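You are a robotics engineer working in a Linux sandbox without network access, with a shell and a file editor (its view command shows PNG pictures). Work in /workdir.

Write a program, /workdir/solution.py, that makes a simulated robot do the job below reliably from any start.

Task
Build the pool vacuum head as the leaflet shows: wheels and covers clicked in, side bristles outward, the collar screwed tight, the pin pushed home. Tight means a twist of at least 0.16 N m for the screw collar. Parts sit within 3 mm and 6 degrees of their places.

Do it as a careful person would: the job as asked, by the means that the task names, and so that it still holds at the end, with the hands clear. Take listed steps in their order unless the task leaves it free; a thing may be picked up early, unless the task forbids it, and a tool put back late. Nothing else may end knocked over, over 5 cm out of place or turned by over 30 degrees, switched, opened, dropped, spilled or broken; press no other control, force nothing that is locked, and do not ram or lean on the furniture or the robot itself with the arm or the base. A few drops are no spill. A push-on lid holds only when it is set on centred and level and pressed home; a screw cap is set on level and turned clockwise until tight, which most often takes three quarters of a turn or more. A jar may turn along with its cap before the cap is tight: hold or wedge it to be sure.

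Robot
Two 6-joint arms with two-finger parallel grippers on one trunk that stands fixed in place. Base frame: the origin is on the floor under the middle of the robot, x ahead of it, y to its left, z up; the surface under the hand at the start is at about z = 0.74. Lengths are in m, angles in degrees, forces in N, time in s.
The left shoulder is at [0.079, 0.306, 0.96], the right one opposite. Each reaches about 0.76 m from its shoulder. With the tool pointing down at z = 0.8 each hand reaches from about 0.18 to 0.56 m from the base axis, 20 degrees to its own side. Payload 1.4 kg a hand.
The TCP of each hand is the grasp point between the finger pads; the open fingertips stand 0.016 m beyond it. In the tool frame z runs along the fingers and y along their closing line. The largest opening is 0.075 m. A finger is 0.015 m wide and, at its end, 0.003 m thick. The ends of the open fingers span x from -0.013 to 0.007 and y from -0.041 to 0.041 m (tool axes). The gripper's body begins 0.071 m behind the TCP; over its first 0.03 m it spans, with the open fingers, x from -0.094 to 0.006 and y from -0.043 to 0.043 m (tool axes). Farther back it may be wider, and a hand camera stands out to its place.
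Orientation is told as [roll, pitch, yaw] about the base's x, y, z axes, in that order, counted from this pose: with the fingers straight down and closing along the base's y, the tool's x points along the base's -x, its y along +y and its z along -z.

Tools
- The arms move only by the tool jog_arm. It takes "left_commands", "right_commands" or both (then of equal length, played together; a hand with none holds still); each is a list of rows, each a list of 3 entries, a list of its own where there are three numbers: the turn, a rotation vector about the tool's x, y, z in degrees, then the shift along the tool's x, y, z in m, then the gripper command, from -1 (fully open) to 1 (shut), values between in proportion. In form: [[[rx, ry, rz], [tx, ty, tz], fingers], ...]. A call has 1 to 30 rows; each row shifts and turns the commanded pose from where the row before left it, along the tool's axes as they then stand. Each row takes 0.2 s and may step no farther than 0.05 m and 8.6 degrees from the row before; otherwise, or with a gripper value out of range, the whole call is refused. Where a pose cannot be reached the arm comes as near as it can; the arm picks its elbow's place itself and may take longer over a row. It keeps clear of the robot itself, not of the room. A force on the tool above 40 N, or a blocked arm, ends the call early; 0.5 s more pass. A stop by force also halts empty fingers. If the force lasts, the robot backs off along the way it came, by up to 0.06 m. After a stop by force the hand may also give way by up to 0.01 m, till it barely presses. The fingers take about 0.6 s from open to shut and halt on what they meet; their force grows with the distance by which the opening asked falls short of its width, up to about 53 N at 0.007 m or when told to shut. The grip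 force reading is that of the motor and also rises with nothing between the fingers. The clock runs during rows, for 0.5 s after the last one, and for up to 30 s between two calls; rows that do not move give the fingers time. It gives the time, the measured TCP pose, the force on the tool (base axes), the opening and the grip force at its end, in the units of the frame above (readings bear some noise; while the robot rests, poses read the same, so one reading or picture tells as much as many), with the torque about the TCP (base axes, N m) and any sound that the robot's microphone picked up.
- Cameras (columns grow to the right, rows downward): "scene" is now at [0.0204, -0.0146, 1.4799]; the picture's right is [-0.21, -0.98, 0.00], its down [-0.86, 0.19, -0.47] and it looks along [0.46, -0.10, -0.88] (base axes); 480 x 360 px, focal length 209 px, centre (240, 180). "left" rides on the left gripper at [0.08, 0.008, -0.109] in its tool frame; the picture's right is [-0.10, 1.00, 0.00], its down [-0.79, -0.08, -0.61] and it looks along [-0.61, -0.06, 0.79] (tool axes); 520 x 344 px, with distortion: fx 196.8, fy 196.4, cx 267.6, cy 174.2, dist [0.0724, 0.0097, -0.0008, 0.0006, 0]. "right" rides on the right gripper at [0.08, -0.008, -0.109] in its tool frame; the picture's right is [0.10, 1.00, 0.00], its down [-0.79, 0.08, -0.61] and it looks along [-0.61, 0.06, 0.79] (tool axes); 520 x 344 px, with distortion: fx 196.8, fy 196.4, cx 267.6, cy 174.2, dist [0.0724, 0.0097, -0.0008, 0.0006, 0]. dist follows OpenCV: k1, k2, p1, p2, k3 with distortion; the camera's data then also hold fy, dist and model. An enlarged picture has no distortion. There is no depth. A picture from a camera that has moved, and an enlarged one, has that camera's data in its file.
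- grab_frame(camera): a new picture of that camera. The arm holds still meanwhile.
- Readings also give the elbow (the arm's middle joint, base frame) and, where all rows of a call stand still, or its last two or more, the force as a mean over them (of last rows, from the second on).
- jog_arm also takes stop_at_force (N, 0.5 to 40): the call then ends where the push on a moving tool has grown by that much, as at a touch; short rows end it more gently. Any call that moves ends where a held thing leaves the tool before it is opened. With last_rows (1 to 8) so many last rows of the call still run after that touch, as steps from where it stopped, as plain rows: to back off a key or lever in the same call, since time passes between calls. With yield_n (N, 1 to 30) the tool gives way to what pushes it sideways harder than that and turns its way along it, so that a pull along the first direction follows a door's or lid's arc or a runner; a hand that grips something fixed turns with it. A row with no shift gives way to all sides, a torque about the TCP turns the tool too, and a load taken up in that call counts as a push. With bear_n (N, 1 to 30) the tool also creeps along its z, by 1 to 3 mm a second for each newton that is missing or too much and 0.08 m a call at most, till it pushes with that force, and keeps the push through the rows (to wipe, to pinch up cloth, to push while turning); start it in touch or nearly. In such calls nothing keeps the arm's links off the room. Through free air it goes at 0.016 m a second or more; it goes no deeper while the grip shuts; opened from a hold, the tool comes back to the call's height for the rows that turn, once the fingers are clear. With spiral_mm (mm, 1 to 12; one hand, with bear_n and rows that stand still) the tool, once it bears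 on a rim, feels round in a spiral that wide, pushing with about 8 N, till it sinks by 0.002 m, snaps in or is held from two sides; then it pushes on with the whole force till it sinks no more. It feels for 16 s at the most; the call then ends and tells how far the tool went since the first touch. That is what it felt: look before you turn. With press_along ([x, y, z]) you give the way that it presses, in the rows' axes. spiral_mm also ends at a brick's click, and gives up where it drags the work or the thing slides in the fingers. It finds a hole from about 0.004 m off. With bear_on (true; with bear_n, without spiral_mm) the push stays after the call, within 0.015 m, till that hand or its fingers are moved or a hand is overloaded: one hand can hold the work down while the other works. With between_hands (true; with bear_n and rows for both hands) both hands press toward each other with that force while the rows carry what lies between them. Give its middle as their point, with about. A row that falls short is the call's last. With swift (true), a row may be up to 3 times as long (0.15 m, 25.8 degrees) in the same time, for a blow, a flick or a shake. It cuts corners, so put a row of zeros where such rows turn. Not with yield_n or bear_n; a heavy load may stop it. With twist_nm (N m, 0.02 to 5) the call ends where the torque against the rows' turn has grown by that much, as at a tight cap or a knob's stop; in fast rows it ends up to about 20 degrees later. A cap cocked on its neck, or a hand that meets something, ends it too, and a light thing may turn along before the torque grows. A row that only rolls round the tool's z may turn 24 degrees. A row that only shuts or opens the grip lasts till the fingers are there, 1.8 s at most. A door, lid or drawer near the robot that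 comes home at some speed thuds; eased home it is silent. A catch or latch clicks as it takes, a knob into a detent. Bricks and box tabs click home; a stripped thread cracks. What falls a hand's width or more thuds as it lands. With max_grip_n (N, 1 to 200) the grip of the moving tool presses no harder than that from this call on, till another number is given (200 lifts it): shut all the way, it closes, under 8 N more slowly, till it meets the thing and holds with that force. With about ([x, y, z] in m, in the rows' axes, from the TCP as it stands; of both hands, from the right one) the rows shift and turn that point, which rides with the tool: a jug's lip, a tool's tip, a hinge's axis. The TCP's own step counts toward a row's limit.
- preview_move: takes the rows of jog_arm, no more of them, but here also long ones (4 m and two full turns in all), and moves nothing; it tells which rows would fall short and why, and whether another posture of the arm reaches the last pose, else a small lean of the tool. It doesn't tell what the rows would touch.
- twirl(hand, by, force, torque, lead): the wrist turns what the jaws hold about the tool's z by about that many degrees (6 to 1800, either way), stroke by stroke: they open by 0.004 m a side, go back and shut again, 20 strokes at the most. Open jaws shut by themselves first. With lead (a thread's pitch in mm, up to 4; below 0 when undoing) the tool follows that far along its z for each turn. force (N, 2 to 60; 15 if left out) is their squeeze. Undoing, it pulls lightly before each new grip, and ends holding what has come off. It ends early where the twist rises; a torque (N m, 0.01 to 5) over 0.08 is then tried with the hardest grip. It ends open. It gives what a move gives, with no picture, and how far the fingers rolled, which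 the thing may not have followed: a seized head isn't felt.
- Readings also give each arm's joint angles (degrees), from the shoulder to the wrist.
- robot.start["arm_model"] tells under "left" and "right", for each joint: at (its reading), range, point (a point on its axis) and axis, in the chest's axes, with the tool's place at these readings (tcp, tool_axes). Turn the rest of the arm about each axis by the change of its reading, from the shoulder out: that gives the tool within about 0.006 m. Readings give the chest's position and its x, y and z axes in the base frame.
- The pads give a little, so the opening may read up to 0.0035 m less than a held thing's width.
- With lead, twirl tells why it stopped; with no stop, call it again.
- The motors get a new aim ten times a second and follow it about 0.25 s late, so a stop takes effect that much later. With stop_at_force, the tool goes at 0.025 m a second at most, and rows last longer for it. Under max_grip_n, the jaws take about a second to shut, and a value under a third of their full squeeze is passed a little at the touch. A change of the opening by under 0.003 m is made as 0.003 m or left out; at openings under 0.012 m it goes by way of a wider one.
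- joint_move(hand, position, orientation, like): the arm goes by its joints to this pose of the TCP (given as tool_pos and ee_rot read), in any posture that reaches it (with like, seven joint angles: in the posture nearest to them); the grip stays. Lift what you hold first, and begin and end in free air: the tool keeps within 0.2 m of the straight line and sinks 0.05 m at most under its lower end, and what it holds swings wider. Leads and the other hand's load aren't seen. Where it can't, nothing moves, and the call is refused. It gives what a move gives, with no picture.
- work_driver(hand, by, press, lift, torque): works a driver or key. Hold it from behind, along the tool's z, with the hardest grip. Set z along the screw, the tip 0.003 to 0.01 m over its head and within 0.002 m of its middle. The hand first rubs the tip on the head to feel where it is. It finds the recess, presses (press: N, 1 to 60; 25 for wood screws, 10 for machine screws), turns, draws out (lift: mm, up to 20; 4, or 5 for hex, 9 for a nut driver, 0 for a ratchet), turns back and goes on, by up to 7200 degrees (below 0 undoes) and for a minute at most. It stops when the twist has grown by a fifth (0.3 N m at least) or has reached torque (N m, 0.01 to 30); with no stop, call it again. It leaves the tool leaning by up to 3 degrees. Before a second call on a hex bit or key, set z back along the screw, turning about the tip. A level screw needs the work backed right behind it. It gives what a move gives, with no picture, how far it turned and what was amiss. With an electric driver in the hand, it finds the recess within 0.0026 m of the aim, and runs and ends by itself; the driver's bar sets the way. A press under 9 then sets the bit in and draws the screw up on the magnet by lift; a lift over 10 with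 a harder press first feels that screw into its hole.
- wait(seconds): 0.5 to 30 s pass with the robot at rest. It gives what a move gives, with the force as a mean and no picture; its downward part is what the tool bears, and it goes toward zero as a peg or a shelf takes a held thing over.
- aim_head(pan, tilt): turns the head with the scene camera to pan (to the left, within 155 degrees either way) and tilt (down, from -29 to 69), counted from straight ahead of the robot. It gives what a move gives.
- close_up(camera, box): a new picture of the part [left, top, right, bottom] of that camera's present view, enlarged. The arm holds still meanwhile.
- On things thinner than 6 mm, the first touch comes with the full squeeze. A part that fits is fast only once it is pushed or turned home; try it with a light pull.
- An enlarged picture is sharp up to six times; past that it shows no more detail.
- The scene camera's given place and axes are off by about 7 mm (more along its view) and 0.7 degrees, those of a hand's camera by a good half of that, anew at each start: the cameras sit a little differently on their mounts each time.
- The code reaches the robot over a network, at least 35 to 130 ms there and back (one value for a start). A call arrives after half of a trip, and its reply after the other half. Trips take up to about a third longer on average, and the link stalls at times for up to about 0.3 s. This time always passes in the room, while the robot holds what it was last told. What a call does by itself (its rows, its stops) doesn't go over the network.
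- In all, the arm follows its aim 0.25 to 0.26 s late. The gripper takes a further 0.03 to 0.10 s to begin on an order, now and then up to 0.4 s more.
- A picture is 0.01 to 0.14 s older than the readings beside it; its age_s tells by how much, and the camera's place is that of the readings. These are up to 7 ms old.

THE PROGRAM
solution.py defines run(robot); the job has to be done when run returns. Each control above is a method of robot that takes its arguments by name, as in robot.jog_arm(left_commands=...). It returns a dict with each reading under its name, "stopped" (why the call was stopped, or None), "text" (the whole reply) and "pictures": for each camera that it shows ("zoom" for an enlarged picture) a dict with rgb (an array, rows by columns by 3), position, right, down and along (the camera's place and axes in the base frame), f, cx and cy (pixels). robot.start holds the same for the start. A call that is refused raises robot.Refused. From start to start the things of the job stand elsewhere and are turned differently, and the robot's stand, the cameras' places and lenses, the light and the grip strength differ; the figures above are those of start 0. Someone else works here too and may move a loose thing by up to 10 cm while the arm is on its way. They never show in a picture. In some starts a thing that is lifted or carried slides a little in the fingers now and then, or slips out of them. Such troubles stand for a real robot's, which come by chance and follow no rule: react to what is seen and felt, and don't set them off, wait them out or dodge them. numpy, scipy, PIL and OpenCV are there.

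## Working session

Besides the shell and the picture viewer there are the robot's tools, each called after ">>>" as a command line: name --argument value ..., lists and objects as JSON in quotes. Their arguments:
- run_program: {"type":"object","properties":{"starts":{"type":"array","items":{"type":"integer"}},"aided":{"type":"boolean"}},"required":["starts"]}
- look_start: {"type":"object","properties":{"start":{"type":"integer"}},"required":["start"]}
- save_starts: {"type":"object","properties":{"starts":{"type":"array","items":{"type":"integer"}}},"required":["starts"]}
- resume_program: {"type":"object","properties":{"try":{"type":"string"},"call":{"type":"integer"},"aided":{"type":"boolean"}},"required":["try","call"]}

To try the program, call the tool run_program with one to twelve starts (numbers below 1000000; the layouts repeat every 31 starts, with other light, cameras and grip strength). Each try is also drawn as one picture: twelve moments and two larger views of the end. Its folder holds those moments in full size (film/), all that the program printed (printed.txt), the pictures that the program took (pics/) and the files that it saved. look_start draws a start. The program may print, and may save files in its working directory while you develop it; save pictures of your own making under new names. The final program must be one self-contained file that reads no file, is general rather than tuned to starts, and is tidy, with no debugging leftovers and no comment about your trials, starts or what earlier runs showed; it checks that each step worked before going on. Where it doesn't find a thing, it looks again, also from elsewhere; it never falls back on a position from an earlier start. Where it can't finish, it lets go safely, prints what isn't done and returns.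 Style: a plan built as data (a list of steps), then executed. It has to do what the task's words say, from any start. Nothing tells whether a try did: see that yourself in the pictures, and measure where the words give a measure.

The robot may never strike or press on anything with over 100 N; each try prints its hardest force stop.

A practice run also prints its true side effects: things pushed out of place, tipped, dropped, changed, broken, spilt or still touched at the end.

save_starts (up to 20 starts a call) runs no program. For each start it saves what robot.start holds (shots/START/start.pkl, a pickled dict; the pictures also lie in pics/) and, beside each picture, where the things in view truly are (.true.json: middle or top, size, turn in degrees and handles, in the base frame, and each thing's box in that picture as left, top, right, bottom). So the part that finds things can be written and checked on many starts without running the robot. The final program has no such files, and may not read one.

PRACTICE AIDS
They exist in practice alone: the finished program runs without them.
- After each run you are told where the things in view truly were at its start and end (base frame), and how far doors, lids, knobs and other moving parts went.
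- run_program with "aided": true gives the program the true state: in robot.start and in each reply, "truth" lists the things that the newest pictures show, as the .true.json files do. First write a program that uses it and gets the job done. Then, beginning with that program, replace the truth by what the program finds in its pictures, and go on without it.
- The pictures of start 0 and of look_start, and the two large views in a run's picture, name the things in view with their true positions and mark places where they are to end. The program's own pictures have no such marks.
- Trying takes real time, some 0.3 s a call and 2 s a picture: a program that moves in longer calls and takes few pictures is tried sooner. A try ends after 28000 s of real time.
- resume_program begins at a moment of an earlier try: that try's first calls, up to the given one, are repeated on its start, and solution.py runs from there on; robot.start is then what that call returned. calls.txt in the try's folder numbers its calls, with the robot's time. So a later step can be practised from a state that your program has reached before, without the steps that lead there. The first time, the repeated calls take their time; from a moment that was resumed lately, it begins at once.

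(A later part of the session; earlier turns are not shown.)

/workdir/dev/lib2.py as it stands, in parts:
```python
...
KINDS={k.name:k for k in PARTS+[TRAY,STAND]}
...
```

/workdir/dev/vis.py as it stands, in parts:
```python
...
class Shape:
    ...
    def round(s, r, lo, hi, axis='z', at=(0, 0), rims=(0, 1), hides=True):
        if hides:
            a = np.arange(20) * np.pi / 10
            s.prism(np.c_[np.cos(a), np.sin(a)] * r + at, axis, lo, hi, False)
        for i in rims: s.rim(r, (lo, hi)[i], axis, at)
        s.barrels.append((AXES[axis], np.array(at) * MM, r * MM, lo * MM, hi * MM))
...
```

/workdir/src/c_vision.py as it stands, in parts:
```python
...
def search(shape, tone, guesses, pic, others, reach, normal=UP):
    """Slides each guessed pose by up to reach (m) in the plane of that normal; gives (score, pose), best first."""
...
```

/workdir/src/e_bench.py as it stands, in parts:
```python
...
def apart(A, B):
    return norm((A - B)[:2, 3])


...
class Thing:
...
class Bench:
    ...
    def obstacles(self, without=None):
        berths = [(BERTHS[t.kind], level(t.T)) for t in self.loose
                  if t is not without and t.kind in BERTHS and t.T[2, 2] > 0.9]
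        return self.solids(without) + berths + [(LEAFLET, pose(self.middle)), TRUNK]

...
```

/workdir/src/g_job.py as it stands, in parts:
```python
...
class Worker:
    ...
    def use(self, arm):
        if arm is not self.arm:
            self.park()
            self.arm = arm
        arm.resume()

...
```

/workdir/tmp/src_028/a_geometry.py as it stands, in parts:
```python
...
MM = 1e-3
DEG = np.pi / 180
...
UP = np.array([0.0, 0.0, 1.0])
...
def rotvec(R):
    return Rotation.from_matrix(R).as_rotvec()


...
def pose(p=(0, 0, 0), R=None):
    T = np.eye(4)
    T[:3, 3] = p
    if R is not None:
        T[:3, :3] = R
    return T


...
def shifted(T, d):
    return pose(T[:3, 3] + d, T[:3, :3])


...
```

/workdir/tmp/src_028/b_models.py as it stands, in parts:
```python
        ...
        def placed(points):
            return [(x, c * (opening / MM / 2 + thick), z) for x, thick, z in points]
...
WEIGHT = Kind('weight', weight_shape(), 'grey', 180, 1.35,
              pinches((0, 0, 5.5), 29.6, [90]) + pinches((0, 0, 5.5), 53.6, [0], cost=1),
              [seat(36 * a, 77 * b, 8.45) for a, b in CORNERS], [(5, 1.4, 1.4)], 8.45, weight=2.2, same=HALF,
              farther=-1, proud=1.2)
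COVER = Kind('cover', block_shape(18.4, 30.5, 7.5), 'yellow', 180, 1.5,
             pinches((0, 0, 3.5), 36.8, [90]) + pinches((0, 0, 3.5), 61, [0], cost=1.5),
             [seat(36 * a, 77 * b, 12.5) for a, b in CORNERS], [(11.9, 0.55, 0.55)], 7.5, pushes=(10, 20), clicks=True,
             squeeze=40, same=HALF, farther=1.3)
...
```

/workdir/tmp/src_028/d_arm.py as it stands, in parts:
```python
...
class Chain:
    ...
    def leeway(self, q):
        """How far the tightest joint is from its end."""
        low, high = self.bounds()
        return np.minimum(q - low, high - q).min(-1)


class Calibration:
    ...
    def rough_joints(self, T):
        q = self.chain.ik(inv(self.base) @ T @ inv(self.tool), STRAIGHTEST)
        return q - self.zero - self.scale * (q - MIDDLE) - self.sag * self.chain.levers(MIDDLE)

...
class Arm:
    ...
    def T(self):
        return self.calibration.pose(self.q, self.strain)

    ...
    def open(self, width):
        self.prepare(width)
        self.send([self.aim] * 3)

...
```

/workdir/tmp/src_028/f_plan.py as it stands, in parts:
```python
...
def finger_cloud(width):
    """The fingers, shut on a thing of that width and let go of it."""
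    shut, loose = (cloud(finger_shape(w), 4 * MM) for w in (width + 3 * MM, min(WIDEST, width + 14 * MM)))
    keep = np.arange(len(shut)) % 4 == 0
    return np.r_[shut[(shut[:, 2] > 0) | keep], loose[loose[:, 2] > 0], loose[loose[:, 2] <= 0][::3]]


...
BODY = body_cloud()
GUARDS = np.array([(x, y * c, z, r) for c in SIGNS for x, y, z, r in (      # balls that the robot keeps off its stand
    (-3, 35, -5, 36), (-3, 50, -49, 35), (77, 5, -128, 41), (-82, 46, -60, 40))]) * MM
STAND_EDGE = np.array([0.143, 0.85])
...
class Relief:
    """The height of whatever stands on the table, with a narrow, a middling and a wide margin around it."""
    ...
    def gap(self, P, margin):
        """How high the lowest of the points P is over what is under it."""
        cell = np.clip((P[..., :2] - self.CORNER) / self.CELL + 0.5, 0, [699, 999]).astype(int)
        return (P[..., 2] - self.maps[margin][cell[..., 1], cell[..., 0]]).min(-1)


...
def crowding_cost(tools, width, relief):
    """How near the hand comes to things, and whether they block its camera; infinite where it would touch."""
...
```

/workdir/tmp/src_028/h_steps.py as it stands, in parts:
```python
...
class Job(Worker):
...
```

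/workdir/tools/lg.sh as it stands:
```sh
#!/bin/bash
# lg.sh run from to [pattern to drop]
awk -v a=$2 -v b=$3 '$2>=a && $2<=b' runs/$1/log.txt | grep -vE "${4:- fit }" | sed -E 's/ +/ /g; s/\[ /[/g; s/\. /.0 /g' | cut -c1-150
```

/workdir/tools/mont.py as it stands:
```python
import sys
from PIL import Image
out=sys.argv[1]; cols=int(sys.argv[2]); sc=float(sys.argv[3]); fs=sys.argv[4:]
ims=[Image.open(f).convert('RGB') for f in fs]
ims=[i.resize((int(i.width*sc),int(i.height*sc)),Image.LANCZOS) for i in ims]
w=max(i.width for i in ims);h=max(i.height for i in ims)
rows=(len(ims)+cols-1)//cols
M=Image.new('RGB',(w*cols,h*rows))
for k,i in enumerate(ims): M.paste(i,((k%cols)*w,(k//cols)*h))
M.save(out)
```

```bash
cd /workdir/dev; cat > st.py <<'EOF'
from lib2 import *
import lib2
class Rb:
    class Refused(Exception): pass
def load(run,name):
    S=pickle.load(open(f'../runs/{run}/state/{name}.pkl','rb')); st=S['start']; r=Rb()
    r.start=dict(st,pictures={k:dict(v,rgb=np.zeros(v['rgb'],np.uint8)) for k,v in st['pictures'].items()})
    w=Job(r)
    for a,s in zip(w.arms,S['arms']):
        for k in ('aim','q','mount','fingers','load','opening','strain'): setattr(a,k,s[k])
        a.calibration.use(s['cal']); a.calibration.views=s['views']
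        if a.side==S['arm']: w.arm=a
    b=w.bench; b.deck,b.middle=S['deck'],S['middle']; b.loose=[Thing(KINDS[n],T) for n,T in S['loose']]; b.fitted=[Thing(KINDS[n],T) for n,T in S['fitted']]
    return w
EOF
cat > /tmp/r1.py <<'EOF'
from st import *
for run,nm,kind,xy in (('028_start21','11',COVER,(696,-391.5)),('028_start23','07',WEIGHT,(213,209.5)),('028_start29','07',WEIGHT,(209.7,355))):
    w=load(run,nm); b=w.bench
    th=[t for t in b.loose if t.kind is kind][0]; print(run,th.T[:3,3]*1e3,rotvec(th.T[:3,:3])/DEG,[a.chain.root for a in w.arms])
    th.T[:2,3]=np.array(xy)*MM
    print([(t.kind.name,np.round(t.T[:2,3]*1e3).tolist()) for t in b.loose if apart(t.T,th.T)<.2])
    rel=Relief(b.obstacles(th))
    arm=w.arms[kind is COVER]
    for h in kind.pinches:
        for S in kind.same:
            tool=th.T@pose(R=S)@h.tool
            if tool[2,2]>-.5: continue
            q=arm.calibration.rough_joints(tool); q2=arm.calibration.rough_joints(shifted(tool,UP*.045))
            x, z = np.moveaxis(np.maximum(placed(tool[None], GUARDS[:, :3])[..., ::2] - STAND_EDGE, 0), -1, 0)
            room = (np.hypot(x, z) - GUARDS[:, 3]).min(-1)
            lw=min(arm.chain.leeway(q),arm.chain.leeway(q2))/DEG
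            if lw>-25: print('  w',round(h.width*1e3),'z',tool[:3,2],'q',q/DEG,'lee %.0f'%lw,'room %.0f'%(room[0]*1e3),'crowd',crowding_cost(tool[None],h.width,rel), 'fing %.0f body %.0f'%(rel.gap(placed(tool[None],finger_cloud(h.width)),0)[0]*1e3,rel.gap(placed(tool[None],BODY),1)[0]*1e3))
print(arm.chain.limits/DEG)
EOF
PYTHONPATH=.:$PYTHONPATH python /tmp/r1.py
```

```text
028_start21 [ 697.08 -390.6   747.5 ] [ -0.02   0.06 -43.84] [array([0.06, 0.3 , 0.96]), array([ 0.06, -0.3 ,  0.96])]
[('cover', [696.0, -392.0]), ('brush', [597.0, -303.0])]
  w 37 z [ 0.35  0.36 -0.87] q [-18.3   82.88  21.99  54.29  64.18 119.54] lee -8 room 405 crowd [0.] fing 4 body 32
  w 37 z [ 0.24  0.25 -0.94] q [-16.06  80.55  12.36  60.93  73.42 119.97] lee -19 room 409 crowd [0.] fing 5 body 53
  w 37 z [ 0.44  0.46 -0.77] q [-14.25  79.74  16.03  48.66  56.76 -52.67] lee -15 room 407 crowd [0.] fing 3 body 31
  w 37 z [ 0.53  0.55 -0.64] q [-16.63  81.93  27.76  40.4   47.76 -50.58] lee -2 room 401 crowd [8.35] fing 3 body 6
  w 61 z [ 0.36 -0.35 -0.87] q [   0.17   69.58   57.12   30.53  111.14 -139.24] lee -23 room 403 crowd [1.] fing 4 body 8
  w 61 z [ 0.25 -0.24 -0.94] q [  -1.63   77.83   34.84   52.15  104.1  -138.75] lee -23 room 407 crowd [1.] fing 5 body 29
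  w 61 z [ 0.12 -0.12 -0.98] q [  -3.51   78.79   13.42   64.51   97.29 -139.33] lee -23 room 413 crowd [0.] fing 5 body 49
  w 61 z [ 0.36 -0.35 -0.87] q [ -4.88  78.54  15.14  48.   109.38  35.79] lee -17 room 411 crowd [0.] fing 4 body 31
  w 61 z [ 0.46 -0.45 -0.77] q [ -3.    74.97  40.02  32.27 115.91  34.34] lee 7 room 402 crowd [1.] fing 3 body 7
  w 61 z [ 0.55 -0.53 -0.64] q [ -1.13  67.33  61.15   9.85 122.35  31.55] lee 31 room 397 crowd [inf] fing 3 body -18
028_start23 [211.89 210.17 748.03] [ -0.01   0.03 -70.5 ] [array([0.06, 0.3 , 0.96]), array([ 0.06, -0.3 ,  0.96])]
[('tray', [372.0, 264.0]), ('weight', [213.0, 210.0])]
  w 30 z [-0.47 -0.17 -0.87] q [ 10.28  40.25 120.07  50.17  76.85  24.48] lee 27 room 34 crowd [inf] fing 7 body -7
  w 30 z [ 0.47  0.17 -0.87] q [ 68.87  17.84 166.04  -2.17 120.62 -93.74] lee 7 room -40 crowd [inf] fing -142 body -126
  w 30 z [-0.32 -0.11 -0.94] q [ 12.81  31.32 128.72  40.9   80.67  28.91] lee 35 room 31 crowd [inf] fing 7 body -19
  w 30 z [ 0.32  0.11 -0.94] q [  59.22    9.13  165.83    3.91  110.2  -103.71] lee 7 room -40 crowd [inf] fing -135 body -105
  w 30 z [-0.16 -0.06 -0.98] q [ 16.16  22.84 137.02  32.08  85.37  33.5 ] lee 36 room 17 crowd [inf] fing 8 body -31
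  w 30 z [ 0.16  0.06 -0.98] q [  49.15    4.53  163.14   11.85   99.91 -113.34] lee 2 room -40 crowd [inf] fing -129 body -85
  w 30 z [-0.  0. -1.] q [ 20.53  15.08 144.86  23.8   91.15  38.35] lee 28 room 2 crowd [inf] fing 9 body -40
  w 30 z [-0.  0. -1.] q [  39.65    4.52  158.43   20.45   90.63 -122.56] lee -7 room -40 crowd [inf] fing -111 body -67
  w 30 z [ 0.16  0.06 -0.98] q [ 26.14   8.45 152.06  16.15  98.25  43.6 ] lee 21 room -14 crowd [inf] fing 8 body -70
  w 30 z [-0.16 -0.06 -0.98] q [  31.42    8.22  152.2    29.49   82.93 -131.28] lee -15 room -40 crowd [inf] fing -97 body -61
  w 30 z [ 0.32  0.11 -0.94] q [ 33.17   3.64 158.4    9.16 106.86  49.43] lee 15 room -33 crowd [inf] fing -84 body -79
  w 30 z [-0.32 -0.11 -0.94] q [  24.67   14.45  144.9    39.02   76.94 -139.45] lee -24 room -36 crowd [inf] fing -78 body -50
  w 30 z [ 0.47  0.17 -0.87] q [ 41.66   1.66 163.5    2.86 117.01  56.14] lee 10 room -41 crowd [inf] fing -107 body -102
  w 30 z [ 0.61  0.21 -0.77] q [ 51.29   3.65 166.86  -2.45 128.36  64.19] lee 6 room -41 crowd [inf] fing -119 body -127
  w 30 z [ 0.72  0.26 -0.64] q [ 61.29  10.08 167.77  -5.31 140.07  74.48] lee 5 room -41 crowd [inf] fing -126 body -151
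  w 54 z [-0.17  0.47 -0.87] q [ 45.05  40.69 118.18  51.86 103.34 -24.64] lee 26 room -1 crowd [inf] fing -108 body 1
  w 54 z [ 0.17 -0.47 -0.87] q [-10.6   17.9  170.14  -9.35  61.89  98.63] lee 3 room -40 crowd [inf] fing -148 body -306
  w 54 z [-0.11  0.32 -0.94] q [ 42.82  31.71 127.19  42.23 100.02 -28.3 ] lee 34 room -4 crowd [inf] fing -113 body -73
  w 54 z [ 0.11 -0.32 -0.94] q [ -0.53   8.24 168.78   0.12  72.46 108.48] lee 4 room -40 crowd [inf] fing -146 body -285
  w 54 z [-0.06  0.16 -0.98] q [ 39.88  23.13 135.95  32.87  95.92 -32.11] lee 37 room -7 crowd [inf] fing -119 body -71
  w 54 z [ 0.06 -0.16 -0.98] q [  9.46   3.72 164.85  10.47  82.43 117.71] lee -2 room -40 crowd [inf] fing -143 body -265
  w 54 z [-0.  0. -1.] q [ 36.06  15.17 144.37  23.82  90.86 -36.15] lee 29 room -11 crowd [inf] fing -121 body -67
  w 54 z [-0.  0. -1.] q [ 18.44   4.31 159.05  20.56  91.02 126.26] lee -10 room -40 crowd [inf] fing -137 body -67
  w 54 z [ 0.06 -0.16 -0.98] q [ 31.13   8.22 152.32  15.08  84.58 -40.51] lee 21 room -14 crowd [inf] fing -132 body -70
  w 54 z [-0.06  0.16 -0.98] q [ 25.95   8.56 151.95  30.51  97.9  134.1 ] lee -18 room -37 crowd [inf] fing -134 body -70
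  w 54 z [ 0.11 -0.32 -0.94] q [ 24.83   2.92 159.61   6.59  76.81 -45.34] lee 13 room -18 crowd [inf] fing -134 body -79
  w 54 z [ 0.17 -0.47 -0.87] q [ 17.01   0.4  165.92  -1.92  67.37 -50.85] lee 7 room -21 crowd [inf] fing -142 body -102
  w 54 z [ 0.21 -0.61 -0.77] q [  7.74   2.24 170.78 -10.72  56.31 -57.4 ] lee 2 room -25 crowd [inf] fing -144 body -127
  w 54 z [ 0.26 -0.72 -0.64] q [ -2.42   9.58 173.41 -19.09  44.19 -65.68] lee -0 room -27 crowd [inf] fing -145 body -162
028_start29 [208.88 354.41 748.76] [ -0.06   0.4  -28.09] [array([0.06, 0.3 , 0.96]), array([ 0.06, -0.3 ,  0.96])]
[('weight', [210.0, 355.0])]
  w 30 z [-0.24 -0.44 -0.86] q [-38.49  37.07 125.79  45.97  77.52  23.99] lee 31 room 4 crowd [inf] fing 7 body -6
  w 30 z [ 0.23  0.44 -0.87] q [ 29.04  15.64 173.07  -6.5  117.62 -85.93] lee -0 room -40 crowd [inf] fing -141 body -305
  w 30 z [-0.17 -0.3  -0.94] q [-36.09  27.75 134.42  37.04  80.57  27.71] lee 38 room -0 crowd [inf] fing 8 body -69
  w 30 z [ 0.15  0.3  -0.94] q [ 16.33   3.33 173.32   0.82 107.52 -99.5 ] lee -0 room -40 crowd [inf] fing -134 body -284
  w 30 z [-0.09 -0.15 -0.98] q [-32.88  18.67 142.84  28.48  84.41  31.75] lee 30 room -5 crowd [inf] fing 9 body -68
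  w 30 z [ 0.07  0.15 -0.99] q [   3.39   -2.98  170.41   10.02   97.33 -112.06] lee 3 room -40 crowd [inf] fing -128 body -264
  w 30 z [-0.01  0.   -1.  ] q [-28.59  10.06 150.93  20.4   89.28  36.26] lee 22 room -10 crowd [inf] fing -96 body -67
  w 30 z [-0.01  0.   -1.  ] q [  -8.12   -2.58  165.2    18.92   88.48 -123.2 ] lee -7 room -40 crowd [inf] fing -122 body -246
  w 30 z [ 0.07  0.15 -0.99] q [-22.87   2.3  158.51  12.96  95.53  41.44] lee 14 room -15 crowd [inf] fing -106 body -69
  w 30 z [-0.09 -0.15 -0.98] q [ -17.41    2.35  158.49   27.71   81.6  -132.83] lee -17 room -40 crowd [inf] fing -103 body -231
  w 30 z [ 0.15  0.3  -0.94] q [-15.29  -3.83 165.32   6.23 103.54  47.64] lee 8 room -29 crowd [inf] fing -116 body -79
  w 30 z [ 0.23  0.44 -0.87] q [ -5.5   -6.82 170.91   0.16 113.56  55.4 ] lee 2 room -41 crowd [inf] fing -121 body -101
  w 30 z [ 0.3   0.57 -0.77] q [  6.36  -4.32 174.56  -5.23 125.31  65.64] lee -2 room -41 crowd [inf] fing -127 body -245
  w 30 z [ 0.36  0.68 -0.64] q [ 19.31   5.11 175.03  -7.83 137.43  79.98] lee -2 room -41 crowd [inf] fing -132 body -269
  w 54 z [-0.45  0.24 -0.86] q [  0.09  36.77 127.42  44.51 101.77 -21.78] lee 32 room 25 crowd [inf] fing 7 body -6
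  w 54 z [ 0.44 -0.23 -0.87] q [-69.56  15.58 169.28  -0.46  59.97  84.27] lee 4 room -40 crowd [inf] fing -144 body -304
  w 54 z [-0.31  0.16 -0.94] q [ -2.54  27.4  135.83  35.8   98.4  -26.11] lee 37 room 23 crowd [inf] fing 8 body -24
  w 54 z [ 0.3  -0.16 -0.94] q [-57.9    4.61 170.34   4.19  69.7   97.13] lee 3 room -40 crowd [inf] fing -139 body -283
  w 54 z [-0.16  0.08 -0.98] q [ -6.09  18.32 143.96  27.59  94.15 -30.78] lee 29 room 18 crowd [inf] fing 9 body -30
  w 54 z [ 0.15 -0.08 -0.99] q [-45.4   -1.61 168.48  11.34  79.9  109.58] lee 5 room -40 crowd [inf] fing -135 body -264
  w 54 z [-0.01  0.   -1.  ] q [-10.85   9.75 151.65  20.04  88.76 -35.98] lee 21 room 3 crowd [inf] fing 9 body -39
  w 54 z [-0.01  0.   -1.  ] q [-33.63  -1.9  164.24  19.11  89.22 121.17] lee -5 room -40 crowd [inf] fing -128 body -246
  w 54 z [ 0.15 -0.08 -0.99] q [-17.19   2.16 158.71  13.35  81.89 -41.94] lee 14 room -12 crowd [inf] fing -95 body -69
  w 54 z [-0.16  0.08 -0.98] q [-23.7    2.43 158.28  27.24  96.75 131.63] lee -16 room -40 crowd [inf] fing -117 body -231
  w 54 z [ 0.3  -0.16 -0.94] q [-25.49  -3.58 164.81   7.69  73.21 -49.03] lee 8 room -31 crowd [inf] fing -116 body -78
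  w 54 z [-0.31  0.16 -0.94] q [-15.87   9.52 151.17  35.91 102.32 140.88] lee -25 room -40 crowd [inf] fing -103 body -56
  w 54 z [ 0.44 -0.23 -0.87] q [-35.92  -5.94 169.46   3.12  62.66 -57.82] lee 4 room -41 crowd [inf] fing -121 body -101
  w 54 z [ 0.56 -0.3  -0.77] q [-48.05  -2.94 171.92   0.05  50.88 -69.2 ] lee 1 room -41 crowd [inf] fing -130 body -244
  w 54 z [ 0.67 -0.36 -0.65] q [-60.6    6.22 171.15   0.65  39.51 -84.48] lee 2 room -41 crowd [inf] fing -134 body -269
[[-148.  -88.    2.  -88.    2. -118.]
 [ 173.  118.  175.   88.  178.  118.]]
```

```bash
cd /workdir; grep -nE "STEP|TROUBLE|STOPPED|SEATED|take |pull|HEARD" runs/028_start25/log.txt | sed -E 's/ +/ /g' | cut -c1-170 | sed -n 1,140p
```

```text
1: 0 0 STEP 0 find the parts and calibrate the arms real 0 cpu 1
32: 108 238 STEP 1 fit the wheel no. 1 real 321 cpu 33
34: 113 251 take wheel left 1.6 at [261.2 416.3 762.1] w 0.0141 q [-17. 8.9 146.4 25. 91.3 -95. ]
68: 161 316 HEARD snap
72: 164 322 STEP 2 fit the wheel no. 2 real 475 cpu 39
74: 170 334 take wheel left 5.2 at [224.9 314. 757.6] w 0.0141 q [ 15.6 52.9 108.5 71. 121.6 73. ]
77: 174 344 TROUBLE Halted('the left forearm leant on something, up to 4 N') 
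80: 194 378 take wheel left 4.8 at [223.6 316.6 757.6] w 0.0141 q [ 18.3 51.5 111.4 68.1 124.3 70.5]
84: 200 386 TROUBLE Halted('the left forearm leant on something, up to 7 N') 
87: 220 427 take wheel left 4.8 at [218.9 322.8 757.5] w 0.0141 q [ 16.3 51.3 112.4 67.6 124.2 70.7]
90: 224 433 TROUBLE Halted('the left forearm leant on something, up to 5 N') 
93: 244 473 TROUBLE Lost('the wheel is not where it was') 
106: 300 603 TROUBLE Lost('the wheel is not where it was') 
140: 449 983 take wheel left 5.5 at [212.3 330.7 757.3] w 0.0141 q [ 13.9 50.9 113.8 66.9 123.4 70.2]
167: 487 1037 HEARD snap
170: 490 1043 STEP 3 fit the wheel no. 3 real 1599 cpu 262
172: 496 1058 take wheel left 8.0 at [513.7 235.9 756.3] w 0.04 q [ 7.2 38.9 107.2 4.5 91.9 19.7]
183: 518 1094 take wheel left 0.1 at [502.7 229.1 760.4] w 0.0141 q [ 8.8 59.7 59.4 61. 91.1 10.5]
211: 549 1136 HEARD snap
214: 552 1142 STEP 4 fit the wheel no. 4 real 1759 cpu 274
217: 560 1156 take wheel left 8.1 at [363.8 343.7 758. ] w 0.04 q [-12.7 48.1 93.4 55.7 86. 15.3]
227: 578 1188 take wheel left 0.0 at [429.3 359. 761.1] w 0.0141 q [-10.7 42.4 92.2 45.7 91.6 21. ]
254: 609 1227 HEARD snap
257: 612 1234 STEP 5 fit the weight no. 1 real 1905 cpu 285
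259: 616 1239 take weight left 0.0 at [341.1 469.1 748.4] w 0.0296 q [-27.1 36.2 110. 33.7 91. -28.6]
290: 658 1293 SEATED weight 0.66 0.70 [-0.2 -0.2 -1.7 -0.2 -1.5 0.2] [-0.3 -1.1 -3.2] 
292: 658 1293 STEP 6 fit the weight no. 2 real 2014 cpu 292
294: 664 1305 TROUBLE Lost('the weight is not where it was') 
297: 681 1336 take weight left 0.9 at [494.6 583.7 749. ] w 0.0296 q [-33.7 58.3 67. 36.4 83.2 -21.5]
317: 708 1373 SEATED weight 0.64 0.71 [-0.3 -0.2 -1.3 0. -0.3 0. ] [-0.3 -1.8 -2.8] 
319: 708 1373 STEP 7 fit the weight no. 3 real 2146 cpu 312
321: 715 1388 take weight left 1.4 at [609.4 323. 748.6] w 0.0296 q [ -3.3 70. 43.6 51.4 77.7 -39.1]
340: 741 1424 SEATED weight 0.60 0.67 [-0.3 -0.2 -1.3 0.1 -0.7 -0.5] [-0.4 -2. -3. ] 
342: 741 1424 STEP 8 fit the weight no. 4 real 2222 cpu 316
344: 745 1432 take weight left 2.2 at [602.4 533.3 747.6] w 0.0296 q [-23.8 66.6 53.8 29.5 86.3 -7.4]
350: 752 1442 STOPPED stopped in row 6 (left hand): the held thing left the tool; the commanded pose is now the measured one | time: 1442.3 left_tool_pos: [0.6104, 0.5374
351: 753 1443 TROUBLE Halted('stopped in row 6 (left hand): the held thing left the tool; the commanded pose is now the measured one') 
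357: 775 1496 take weight left 2.2 at [603.2 535.3 747.8] w 0.0296 q [-24. 67.1 52.7 30.1 86.2 -7.2]
376: 801 1532 SEATED weight 0.60 0.63 [-0. 0.1 -0.4 4.4 0.2 0.3] [-0.1 1.7 0.7] 
378: 801 1532 STEP 9 fit the cover no. 1 real 2388 cpu 340
380: 808 1549 take cover right 1.7 at [ 375.3 -511.4 746.4] w 0.0368 q [-31.6 36.2 111.8 17.5 94.6 10.5]
402: 836 1586 HEARD snap
405: 839 1593 STEP 10 fit the cover no. 2 real 2499 cpu 345
407: 846 1607 take cover right 3.0 at [ 346.6 -352.7 746.6] w 0.0368 q [ -0.7 31.1 121.9 36.3 120.1 98. ]
539:1039 1846 TROUBLE Trouble('the cover does not go in') 
543:1057 1886 take cover left 1.0 at [510.6 60.5 745. ] w 0.0368 q [ 33.7 68.3 48.4 63.3 91.4 -84. ]
640:1188 2044 SEATED cover 0.54 0.83 [-0.9 3.1 1.7 5. 0.4 -0. ] [-0.9 3.1 1.7] 
641:1188 2044 TROUBLE Trouble('the cover is not in its seat') 
643:1195 2055 take cover left 1.6 at [415.8 122.4 770.2] w 0.0368 q [ 34.3 45.7 87.5 49.2 95.1 -54. ]
707:1279 2155 SEATED cover 0.55 0.83 [-0.9 3.6 1.5 4.8 0. -0. ] [-0.9 3.6 1.5] 
708:1279 2155 TROUBLE Trouble('the cover is not in its seat') 
710:1286 2166 take cover left 1.6 at [415.3 122.9 770.2] w 0.0368 q [ 34.3 45.6 87.7 49.2 95.1 -54.1]
816:1441 2351 SEATED cover 0.55 0.82 [-0.8 3.3 1.5 4.8 0.1 0. ] [-0.8 3.3 1.5] 
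817:1441 2351 TROUBLE Trouble('the cover is not in its seat') 
819:1448 2362 take cover left 1.6 at [415.5 123.3 770.2] w 0.0368 q [ 34.2 45.7 87.6 49.3 95.1 -53.9]
883:1524 2450 SEATED cover 0.54 0.83 [-0.2 3.6 1.5 4.7 0.3 -0. ] [-0.2 3.6 1.5] 
884:1524 2450 TROUBLE Trouble('the cover is not in its seat') 
886:1531 2461 take cover left 1.6 at [415.6 124. 770.2] w 0.0368 q [ 34.2 45.8 87.4 49.5 95.2 -53.9]
950:1613 2557 SEATED cover 0.53 0.81 [-0.9 3.8 1.5 4.7 0.1 -0.1] [-0.9 3.8 1.5] 
951:1613 2557 TROUBLE Trouble('the cover is not in its seat') 
953:1620 2568 take cover left 1.6 at [415.9 123.9 770.2] w 0.0368 q [ 34.2 45.8 87.4 49.5 95.2 -54.1]
1007:1691 2653 SEATED cover 0.53 0.81 [-0.4 3.9 1.5 4.8 0.1 -0.2] [-0.4 3.9 1.5] 
1008:1691 2653 TROUBLE Trouble('the cover is not in its seat') 
1010:1698 2664 take cover left 1.6 at [415.4 123.9 770.1] w 0.0368 q [ 34.2 45.6 87.7 49.3 95.1 -54.2]
1144:1868 2862 TROUBLE Trouble('the cover does not go in') 
1149:1880 2882 take cover left 0.8 at [336.6 360. 747.1] w 0.0368 q [-20.4 26.3 129.1 24.9 91.1 71. ]
1203:1949 2967 SEATED cover 0.54 0.83 [-0.9 4. 1.6 4.8 -0. -0. ] [-0.9 4. 1.6] 
1204:1949 2967 TROUBLE Trouble('the cover is not in its seat') 
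1206:1956 2978 take cover left 1.6 at [414.7 123.9 770.2] w 0.0368 q [ 34.3 45.5 87.9 49.1 95.2 -53.8]
1312:2093 3138 SEATED cover 0.54 0.84 [-0.9 4. 1.6 4.7 0.2 -0. ] [-0.9 4. 1.6] 
1313:2093 3138 TROUBLE Trouble('the cover is not in its seat') 
```

View /workdir/runs/028_start25/film.png

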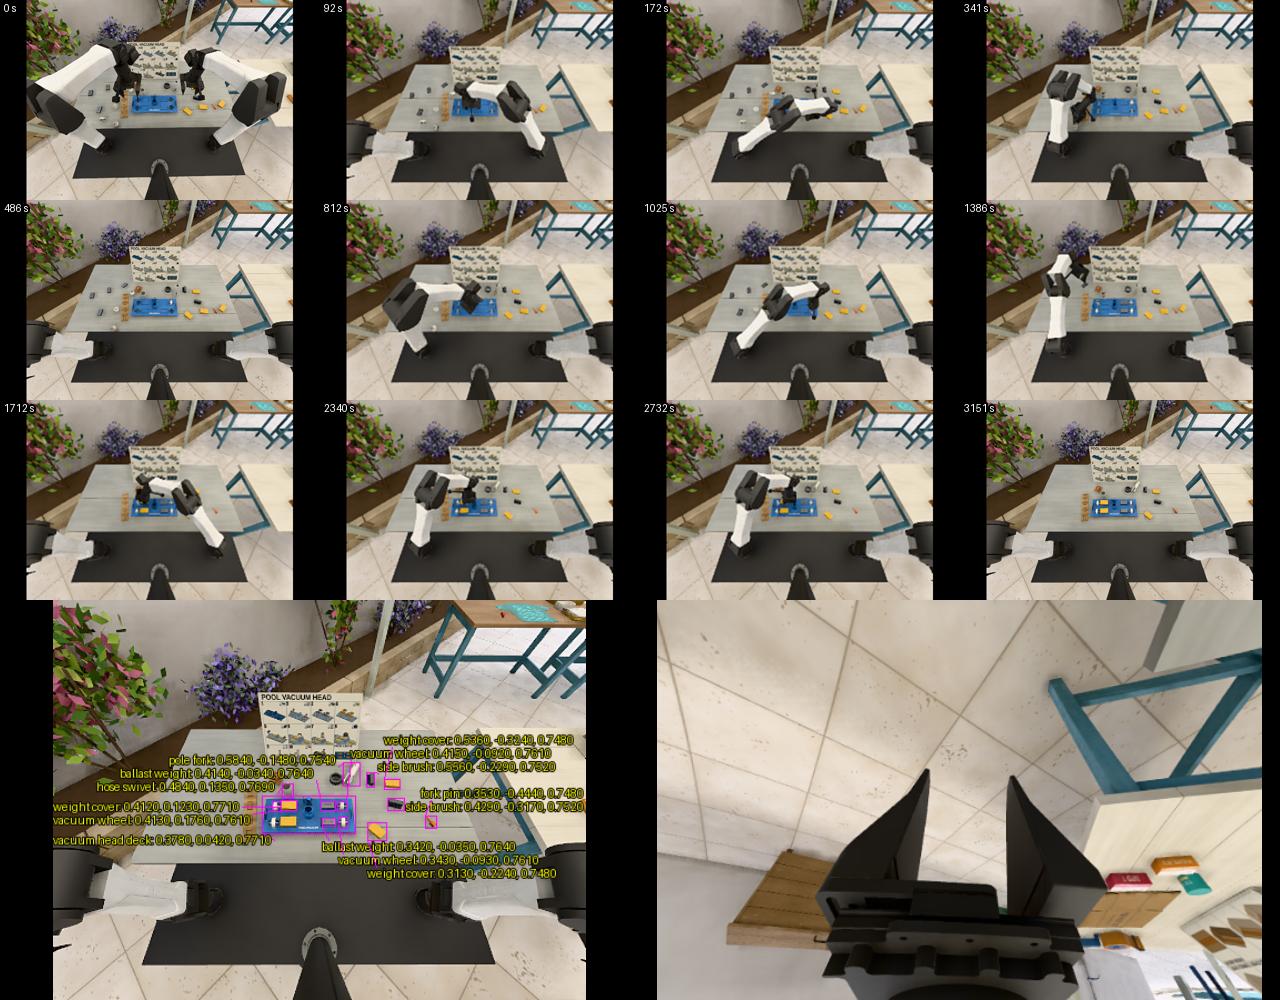

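```bash
cd /workdir; tools/lg.sh 028_start25 1496 1533 'xxxx'; echo; tools/lg.sh 028_start25 322 700 'xxxx' | head -70; python tools/mont.py tmp/m.png 4 0.66 runs/028_start25/film/*.png >/dev/null 2>&1; ls runs/028_start25/film
```

```text
 775 1496 fit 182 inspect weight [1.96, 0.52] [603.2 535.3 747.8]
 775 1496 take weight left 2.2 at [603.2 535.3 747.8] w 0.0296 q [-24.0 67.1 52.7 30.1 86.2 -7.2]
 777 1499 fit 183 inspect weight [2.04, 0.55] [603.7 534.6 747.7]
 779 1501 fit 184 inspect weight [1.99, 0.57] [603.8 534.3 748.1]
 780 1502 trim 1 [0.0 -0.2 0.0 0.6 -0.3 -0.2]
 781 1504 grip 29.4 29.6 49.5
 783 1506 fit 185 held weight 0.61 [604.8 535.4 774.6]
 783 1506 held 0.61 [0.2 0.0 -0.0 0.1 0.1 0.1] w 29.4
 783 1506 place True [416.9 121.8 780.4] q [20.9 34.7 108.4 25.4 62.7 -64.3]
 788 1515 fit 187 held weight 0.49 [414.8 115.1 822.3]
 788 1515 held 0.49 [-3.0 0.1 3.0 0.4 -1.5 0.5] w 29.4
 788 1515 standing 57.5 [-2.0 -4.] [-1.5 0.7 -0.6]
 791 1519 fit 189 held weight 0.53 [424.0 118.3 779.4]
 791 1519 standing 14.2 [7.7 -1.0 ] [0.4 -1.9 0.8]
 793 1523 trim 2 [0.0 -0.4 0.0 0.4 0.4 -0.1]
 795 1525 fit 191 held weight 0.58 [416.3 119.4 766.8]
 795 1525 standing 1.9 [-0.3 0.2] [0.5 0.6 -0.1]
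 795 1525 GATE 5 aim [0.0 0.] passed
 796 1527 press 6 [0.0 0.8 7.6]
 801 1532 fit 193 seated weight 0.6 [416.6 118.7 764.0 ]
 801 1532 SEATED weight 0.60 0.63 [-0.0 0.1 -0.4 4.4 0.2 0.3] [-0.1 1.7 0.7] 
 801 1532 STATE 08
 801 1532 STEP 9 fit the cover no.0 1 real 2388 cpu 340

 164 322 STATE 01
 164 322 STEP 2 fit the wheel no.0 2 real 475 cpu 39
 170 334 fit 45 inspect wheel [1.25, 0.47] [224.9 314.0 757.6]
 170 334 take wheel left 5.2 at [224.9 314.0 757.6] w 0.0141 q [15.6 52.9 108.5 71.0 121.6 73.0 ]
 172 341 fit 46 inspect wheel [1.31, 0.52] [224.9 314.2 757.5]
 173 344 KEYS {'the left forearm leant on something, up to 4 N': ''}
 174 344 TROUBLE Halted('the left forearm leant on something, up to 4 N') 
 188 356 overview 0.51 [1.1 -0.6 0.2 -0.0 -0.0 -0.1]
 194 378 fit 47 inspect wheel [1.24, 0.48] [223.6 316.6 757.6]
 194 378 take wheel left 4.8 at [223.6 316.6 757.6] w 0.0141 q [18.3 51.5 111.4 68.1 124.3 70.5]
 196 381 fit 48 inspect wheel [1.16, 0.49] [223.9 316.3 757.8]
 198 383 fit 49 inspect wheel [1.29, 0.59] [219.4 322.6 757.4]
 199 385 KEYS {'the left forearm leant on something, up to 7 N': ''}
 200 386 TROUBLE Halted('the left forearm leant on something, up to 7 N') 
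 214 397 overview 0.51 [0.5 4.1 -0.0 0.1 0.1 0.1]
 220 427 fit 50 inspect wheel [1.18, 0.47] [218.9 322.8 757.5]
 220 427 take wheel left 4.8 at [218.9 322.8 757.5] w 0.0141 q [16.3 51.3 112.4 67.6 124.2 70.7]
 222 430 fit 51 inspect wheel [1.22, 0.52] [219.2 322.8 757.3]
 223 433 KEYS {'the left forearm leant on something, up to 5 N': ''}
 224 433 TROUBLE Halted('the left forearm leant on something, up to 5 N') 
 238 445 overview 0.51 [-0.0 0.0 -0.0 0.1 0.1 -0.0 ]
 244 473 fit 52 inspect wheel [0.23, 0.32] [191.2 289.7 759.4]
 244 473 TROUBLE Lost('the wheel is not where it was') 
 258 485 overview 0.51 [-0.0 0.0 -0.0 0.1 0.1 0.0 ]
 263 513 sweep [0.6 -0.2 0.8] ['wheel']
 266 518 sweep [0.6 -0.2 0.7] ['wheel']
 269 523 sweep [0.6 -0.4 0.7] ['wheel']
 272 528 sweep [0.3 -0.4 0.7] ['wheel']
 275 534 sweep [0.3 -0.2 0.7] ['wheel']
 278 541 sweep [0.6 0.0 0.7] ['wheel']
 285 568 sweep [0.6 0.2 0.7] ['wheel']
 289 580 sweep [0.6 0.5 0.7] ['wheel']
 292 585 sweep [0.3 0.5 0.7] ['wheel']
 295 590 sweep [0.3 0.3 0.7] []
 300 603 fit 53 inspect wheel [0.25, 0.14] [183.7 355.8 763.3]
 300 603 TROUBLE Lost('the wheel is not where it was') 
 314 615 overview 0.51 [0.0 -0.0 -0.0 0.1 0.1 0.0 ]
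 319 641 sweep [0.6 -0.2 0.8] ['wheel']
 322 646 sweep [0.6 -0.2 0.7] ['wheel']
 325 651 sweep [0.6 -0.4 0.7] ['wheel']
 328 656 sweep [0.3 -0.4 0.7] ['wheel']
 331 662 sweep [0.3 -0.2 0.7] ['wheel']
 334 669 sweep [0.6 0.0 0.7] ['swivel']
 341 696 sweep [0.6 0.2 0.7] ['wheel']
00_0s.png
01_92s.png
02_172s.png
03_341s.png
04_486s.png
05_812s.png
06_1025s.png
07_1386s.png
08_1712s.png
09_2340s.png
10_2732s.png
11_3151s.png
```

```bash
cd /workdir; ls runs/028_start25/ov | sed -n 185,194p; python tools/mont.py tmp/m.png 3 0.9 runs/028_start25/ov/18[89]_* runs/028_start25/ov/19[0123]_*; python tools/mont.py tmp/m2.png 2 1.3 runs/028_start25/film/0[4567]*.png
```

```text
185_held_weight.jpg
186_deck_deck.jpg
187_held_weight.jpg
188_deck_deck.jpg
189_held_weight.jpg
190_deck_glimpse.jpg
191_held_weight.jpg
192_deck_deck.jpg
193_seated_weight.jpg
194_inspect_cover.jpg
```

View /workdir/tmp/m.png

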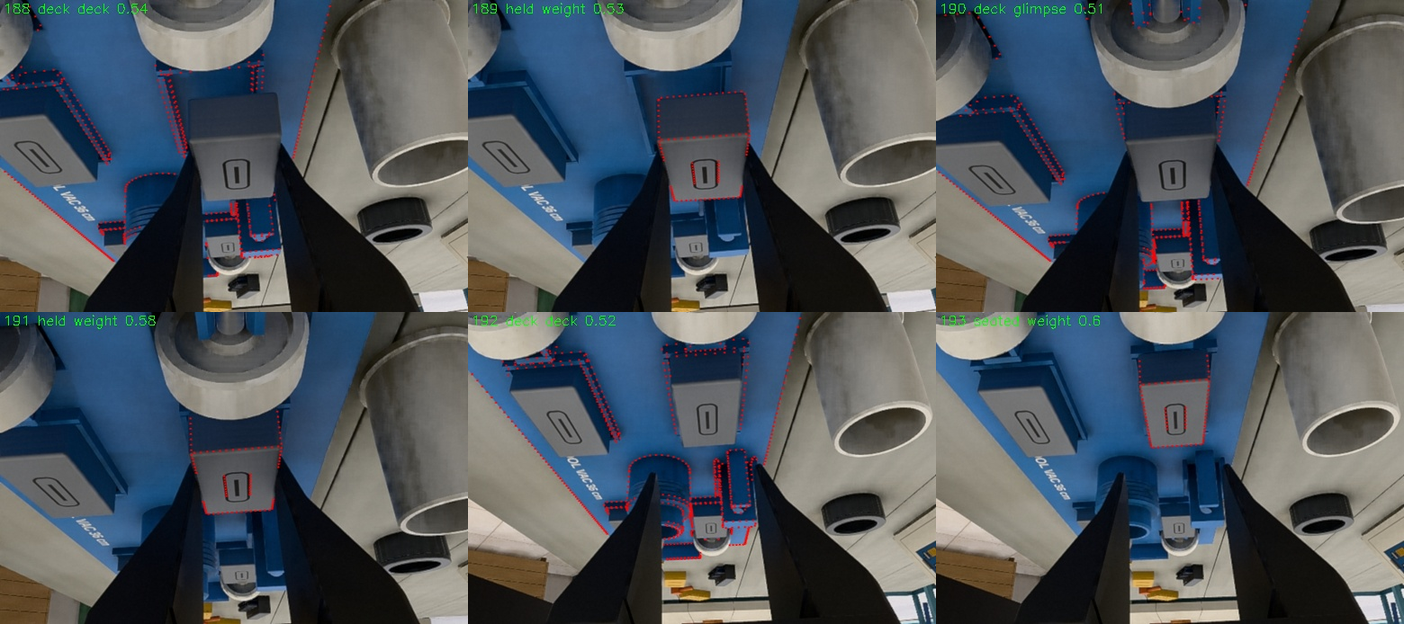

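```bash
cd /workdir; cat > /tmp/s1.py <<'EOF'
import re,glob,numpy as np,collections
np.set_printoptions(precision=1,suppress=True,linewidth=200)
R=collections.defaultdict(list)
for f in sorted(glob.glob('runs/02[5678]_*/log.txt')):
    for l in open(f):
        m=re.search(r'(\d+)\s+SEATED (\w+) (\S+) (\S+) \[(.*?)\] \[(.*?)\]',l)
        if m: R[m[2]].append((f[5:-8],int(m[1]),float(m[3]),float(m[4]),np.array(m[5].split(),float),np.array(m[6].split(),float)))
for k,v in R.items():
    a=np.array([x[4] for x in v]); tilt=np.hypot(a[:,3],a[:,4])
    print(k,len(v),'tilt pct',np.percentile(tilt,[50,90,97,99,100]),'z pct',np.percentile(a[:,2],[1,10,50,90,99]))
for x in sorted(R['weight'],key=lambda x:-np.hypot(*x[4][3:5]))[:14]: print(x)
print()
for x in sorted(R['weight'],key=lambda x:-x[4][2])[:8]: print(x)
print()
for x in sorted(R['brush'],key=lambda x:-np.hypot(*x[4][3:5]))[:8]: print(x)
for x in sorted(R['swivel'],key=lambda x:-np.hypot(*x[4][3:5]))[:5]: print(x)
EOF
python /tmp/s1.py; grep -hE "^ *[0-9]+ +[0-9]+ held " runs/028_*/log.txt | wc -l
```

```text
brush 44 tilt pct [0.8 1.5 1.6 1.8 2. ] z pct [0.4 0.6 1.  1.6 2.1]
ring 23 tilt pct [0.9 4.  5.  5.2 5.4] z pct [-0.3  0.   0.6  1.3  1.6]
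weight 107 tilt pct [0.6 1.1 1.5 2.  4.4] z pct [-1.8 -1.5 -0.9 -0.4  0.3]
swivel 21 tilt pct [0.9 1.4 1.6 1.7 1.7] z pct [-3.2  0.1  0.6  1.3  1.4]
collar 274 tilt pct [0.9 2.3 2.5 2.6 2.7] z pct [-0.2  0.4  4.6  8.5 14.7]
fork 19 tilt pct [0.7 1.2 1.4 1.5 1.5] z pct [-1.2 -1.1 -0.4  0.   0.7]
pin 60 tilt pct [ 2.9  5.4  9.8 10.8 11.8] z pct [-3.9 -0.3  0.   0.1  4.1]
wheel 5 tilt pct [0.4 0.4 0.4 0.4 0.4] z pct [-0.3 -0.1  0.5  0.8  0.8]
cover 8 tilt pct [4.8 4.9 5.  5.  5. ] z pct [1.5 1.5 1.5 1.6 1.7]
('028_start25', 1532, 0.6, 0.63, array([-0. ,  0.1, -0.4,  4.4,  0.2,  0.3]), array([-0.1,  1.7,  0.7]))
('026_start159', 654, 0.56, 0.63, array([-0.4,  0.2,  0.4, -1.9, -0.7, -0.2]), array([-0.4,  2.3,  1.4]))
('028_start28', 671, 0.7, 0.72, array([-0.1, -0.3, -0.8,  0.7, -1.5, -0.4]), array([ 0.1, -0.8,  0.3]))
('027_start204', 670, 0.69, 0.69, array([-0.2,  0.3, -1.2, -0.6, -1.4,  0. ]), array([-0.2,  0.5, -0.9]))
('028_start25', 1293, 0.66, 0.7, array([-0.2, -0.2, -1.7, -0.2, -1.5,  0.2]), array([-0.3, -1.1, -3.2]))
('027_start189', 719, 0.62, 0.66, array([ 0.2, -0.4, -0. ,  0.5,  1.4, -0.2]), array([ 0.3, -1. , -1.6]))
('028_start20', 858, 0.7, 0.71, array([-0.1, -0.1, -0.3,  0.5, -1.3, -0.1]), array([-0. , -0.3,  0.2]))
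('026_start161', 906, 0.79, 0.79, array([-0.2, -0.1, -1.8,  0.1, -1.3,  0.1]), array([-0.1, -0. , -1.9]))
('028_start21', 779, 0.61, 0.69, array([-0.2,  0.3, -0.7, -1.2, -0.3, -0.1]), array([-0.1,  1.9,  1.8]))
('028_start28', 823, 0.56, 0.65, array([-0.3,  0.4, -0.5, -1.1, -0.2,  0.1]), array([-0.2,  2. ,  2.2]))
('027_start190', 788, 0.67, 0.69, array([-0.5, -0. , -1.7,  0. , -1.1, -0.2]), array([-0.6, -0.3, -2.1]))
('027_start204', 534, 0.7, 0.7, array([ 0.1,  0.1, -1.1, -1. ,  0.4, -0.3]), array([ 0.2,  0.3, -0.8]))
('027_start196', 1000, 0.66, 0.68, array([ 0. ,  0.2, -1. , -1. ,  0.3, -0.1]), array([0.1, 1. , 0.3]))
('028_start26', 666, 0.66, 0.72, array([-0.1, -0.3, -2. ,  0.5, -0.9,  0.3]), array([-0.1, -1.2, -3.6]))

('026_start159', 654, 0.56, 0.63, array([-0.4,  0.2,  0.4, -1.9, -0.7, -0.2]), array([-0.4,  2.3,  1.4]))
('027_start204', 588, 0.69, 0.69, array([0.1, 0. , 0.3, 0.5, 0.1, 0. ]), array([0.1, 0.2, 0.5]))
('027_start200', 761, 0.67, 0.7, array([-0.1,  0.3,  0.1,  0.3, -0.9, -0.4]), array([-0.2,  0.8,  1.3]))
('027_start189', 719, 0.62, 0.66, array([ 0.2, -0.4, -0. ,  0.5,  1.4, -0.2]), array([ 0.3, -1. , -1.6]))
('028_start24', 1606, 0.68, 0.7, array([-0.3,  0.1, -0.1, -0.1,  0. ,  0.2]), array([-0.3,  0.7,  0.6]))
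('027_start189', 667, 0.65, 0.66, array([-0. ,  0.1, -0.2, -0.3,  0.3,  0.6]), array([-0. ,  0.5,  0.1]))
('026_start170', 637, 0.67, 0.68, array([-0.1, -0. , -0.3,  0.5,  0.1, -0.3]), array([-0.1, -0.1, -0.3]))
('028_start20', 858, 0.7, 0.71, array([-0.1, -0.1, -0.3,  0.5, -1.3, -0.1]), array([-0. , -0.3,  0.2]))

('028_start24', 2390, 0.5, 0.5, array([0.2, 0.1, 2.2, 1.3, 1.5, 0.6]), array([0.3, 0.3, 2.2]))
('027_start200', 1429, 0.39, 0.41, array([ 0.1, -0.1,  1.4,  1.6, -0.4, -0.4]), array([-0. ,  0.4,  1.1]))
('027_start198', 1912, 0.4, 0.42, array([ 0. , -0. ,  1.3,  1.6,  0.1, -0. ]), array([-0.6,  1.6, -0. ]))
('027_start204', 1359, 0.53, 0.54, array([0.3, 0.1, 1.3, 0.1, 1.5, 0.8]), array([0.3, 0.2, 1. ]))
('027_start189', 1660, 0.5, 0.51, array([0.3, 0.1, 1.1, 0.9, 1.2, 0.7]), array([0.3, 0. , 1.2]))
('027_start194', 1513, 0.54, 0.54, array([ 0.1,  0.2,  0.6,  1.3,  0.7, -0.2]), array([0.1, 0.3, 0.8]))
('026_start156', 1192, 0.6, 0.6, array([ 0. ,  0. ,  0.8, -1.4, -0.3, -0.1]), array([ 0. , -0. ,  0.8]))
('027_start196', 1709, 0.62, 0.64, array([ 0.3, -0.3,  0.8, -1.3,  0.4,  0.3]), array([ 0.4, -0.8,  1.5]))
('027_start189', 1762, 0.54, 0.54, array([-0.1,  0.3,  1.4,  1.6, -0.5,  0. ]), array([-0.1,  0.6,  1.7]))
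('027_start196', 1919, 0.58, 0.62, array([-0.7,  0.3,  0.1,  1.6,  0.2, -0. ]), array([-0.9,  0.8,  0.7]))
('028_start24', 2502, 0.55, 0.57, array([-0.4, -0.2,  0.4, -1. ,  1. , -0. ]), array([-1. , -0.6,  1.1]))
('028_start27', 1677, 0.58, 0.61, array([-0.7,  0.2,  0.2,  1.3,  0.4,  0. ]), array([-1. ,  0.6,  0.8]))
('028_start28', 1351, 0.6, 0.61, array([ 0.4, -0.1,  0.4, -1.1, -0.8, -0. ]), array([ 0.5, -0.2,  0.8]))
386
```

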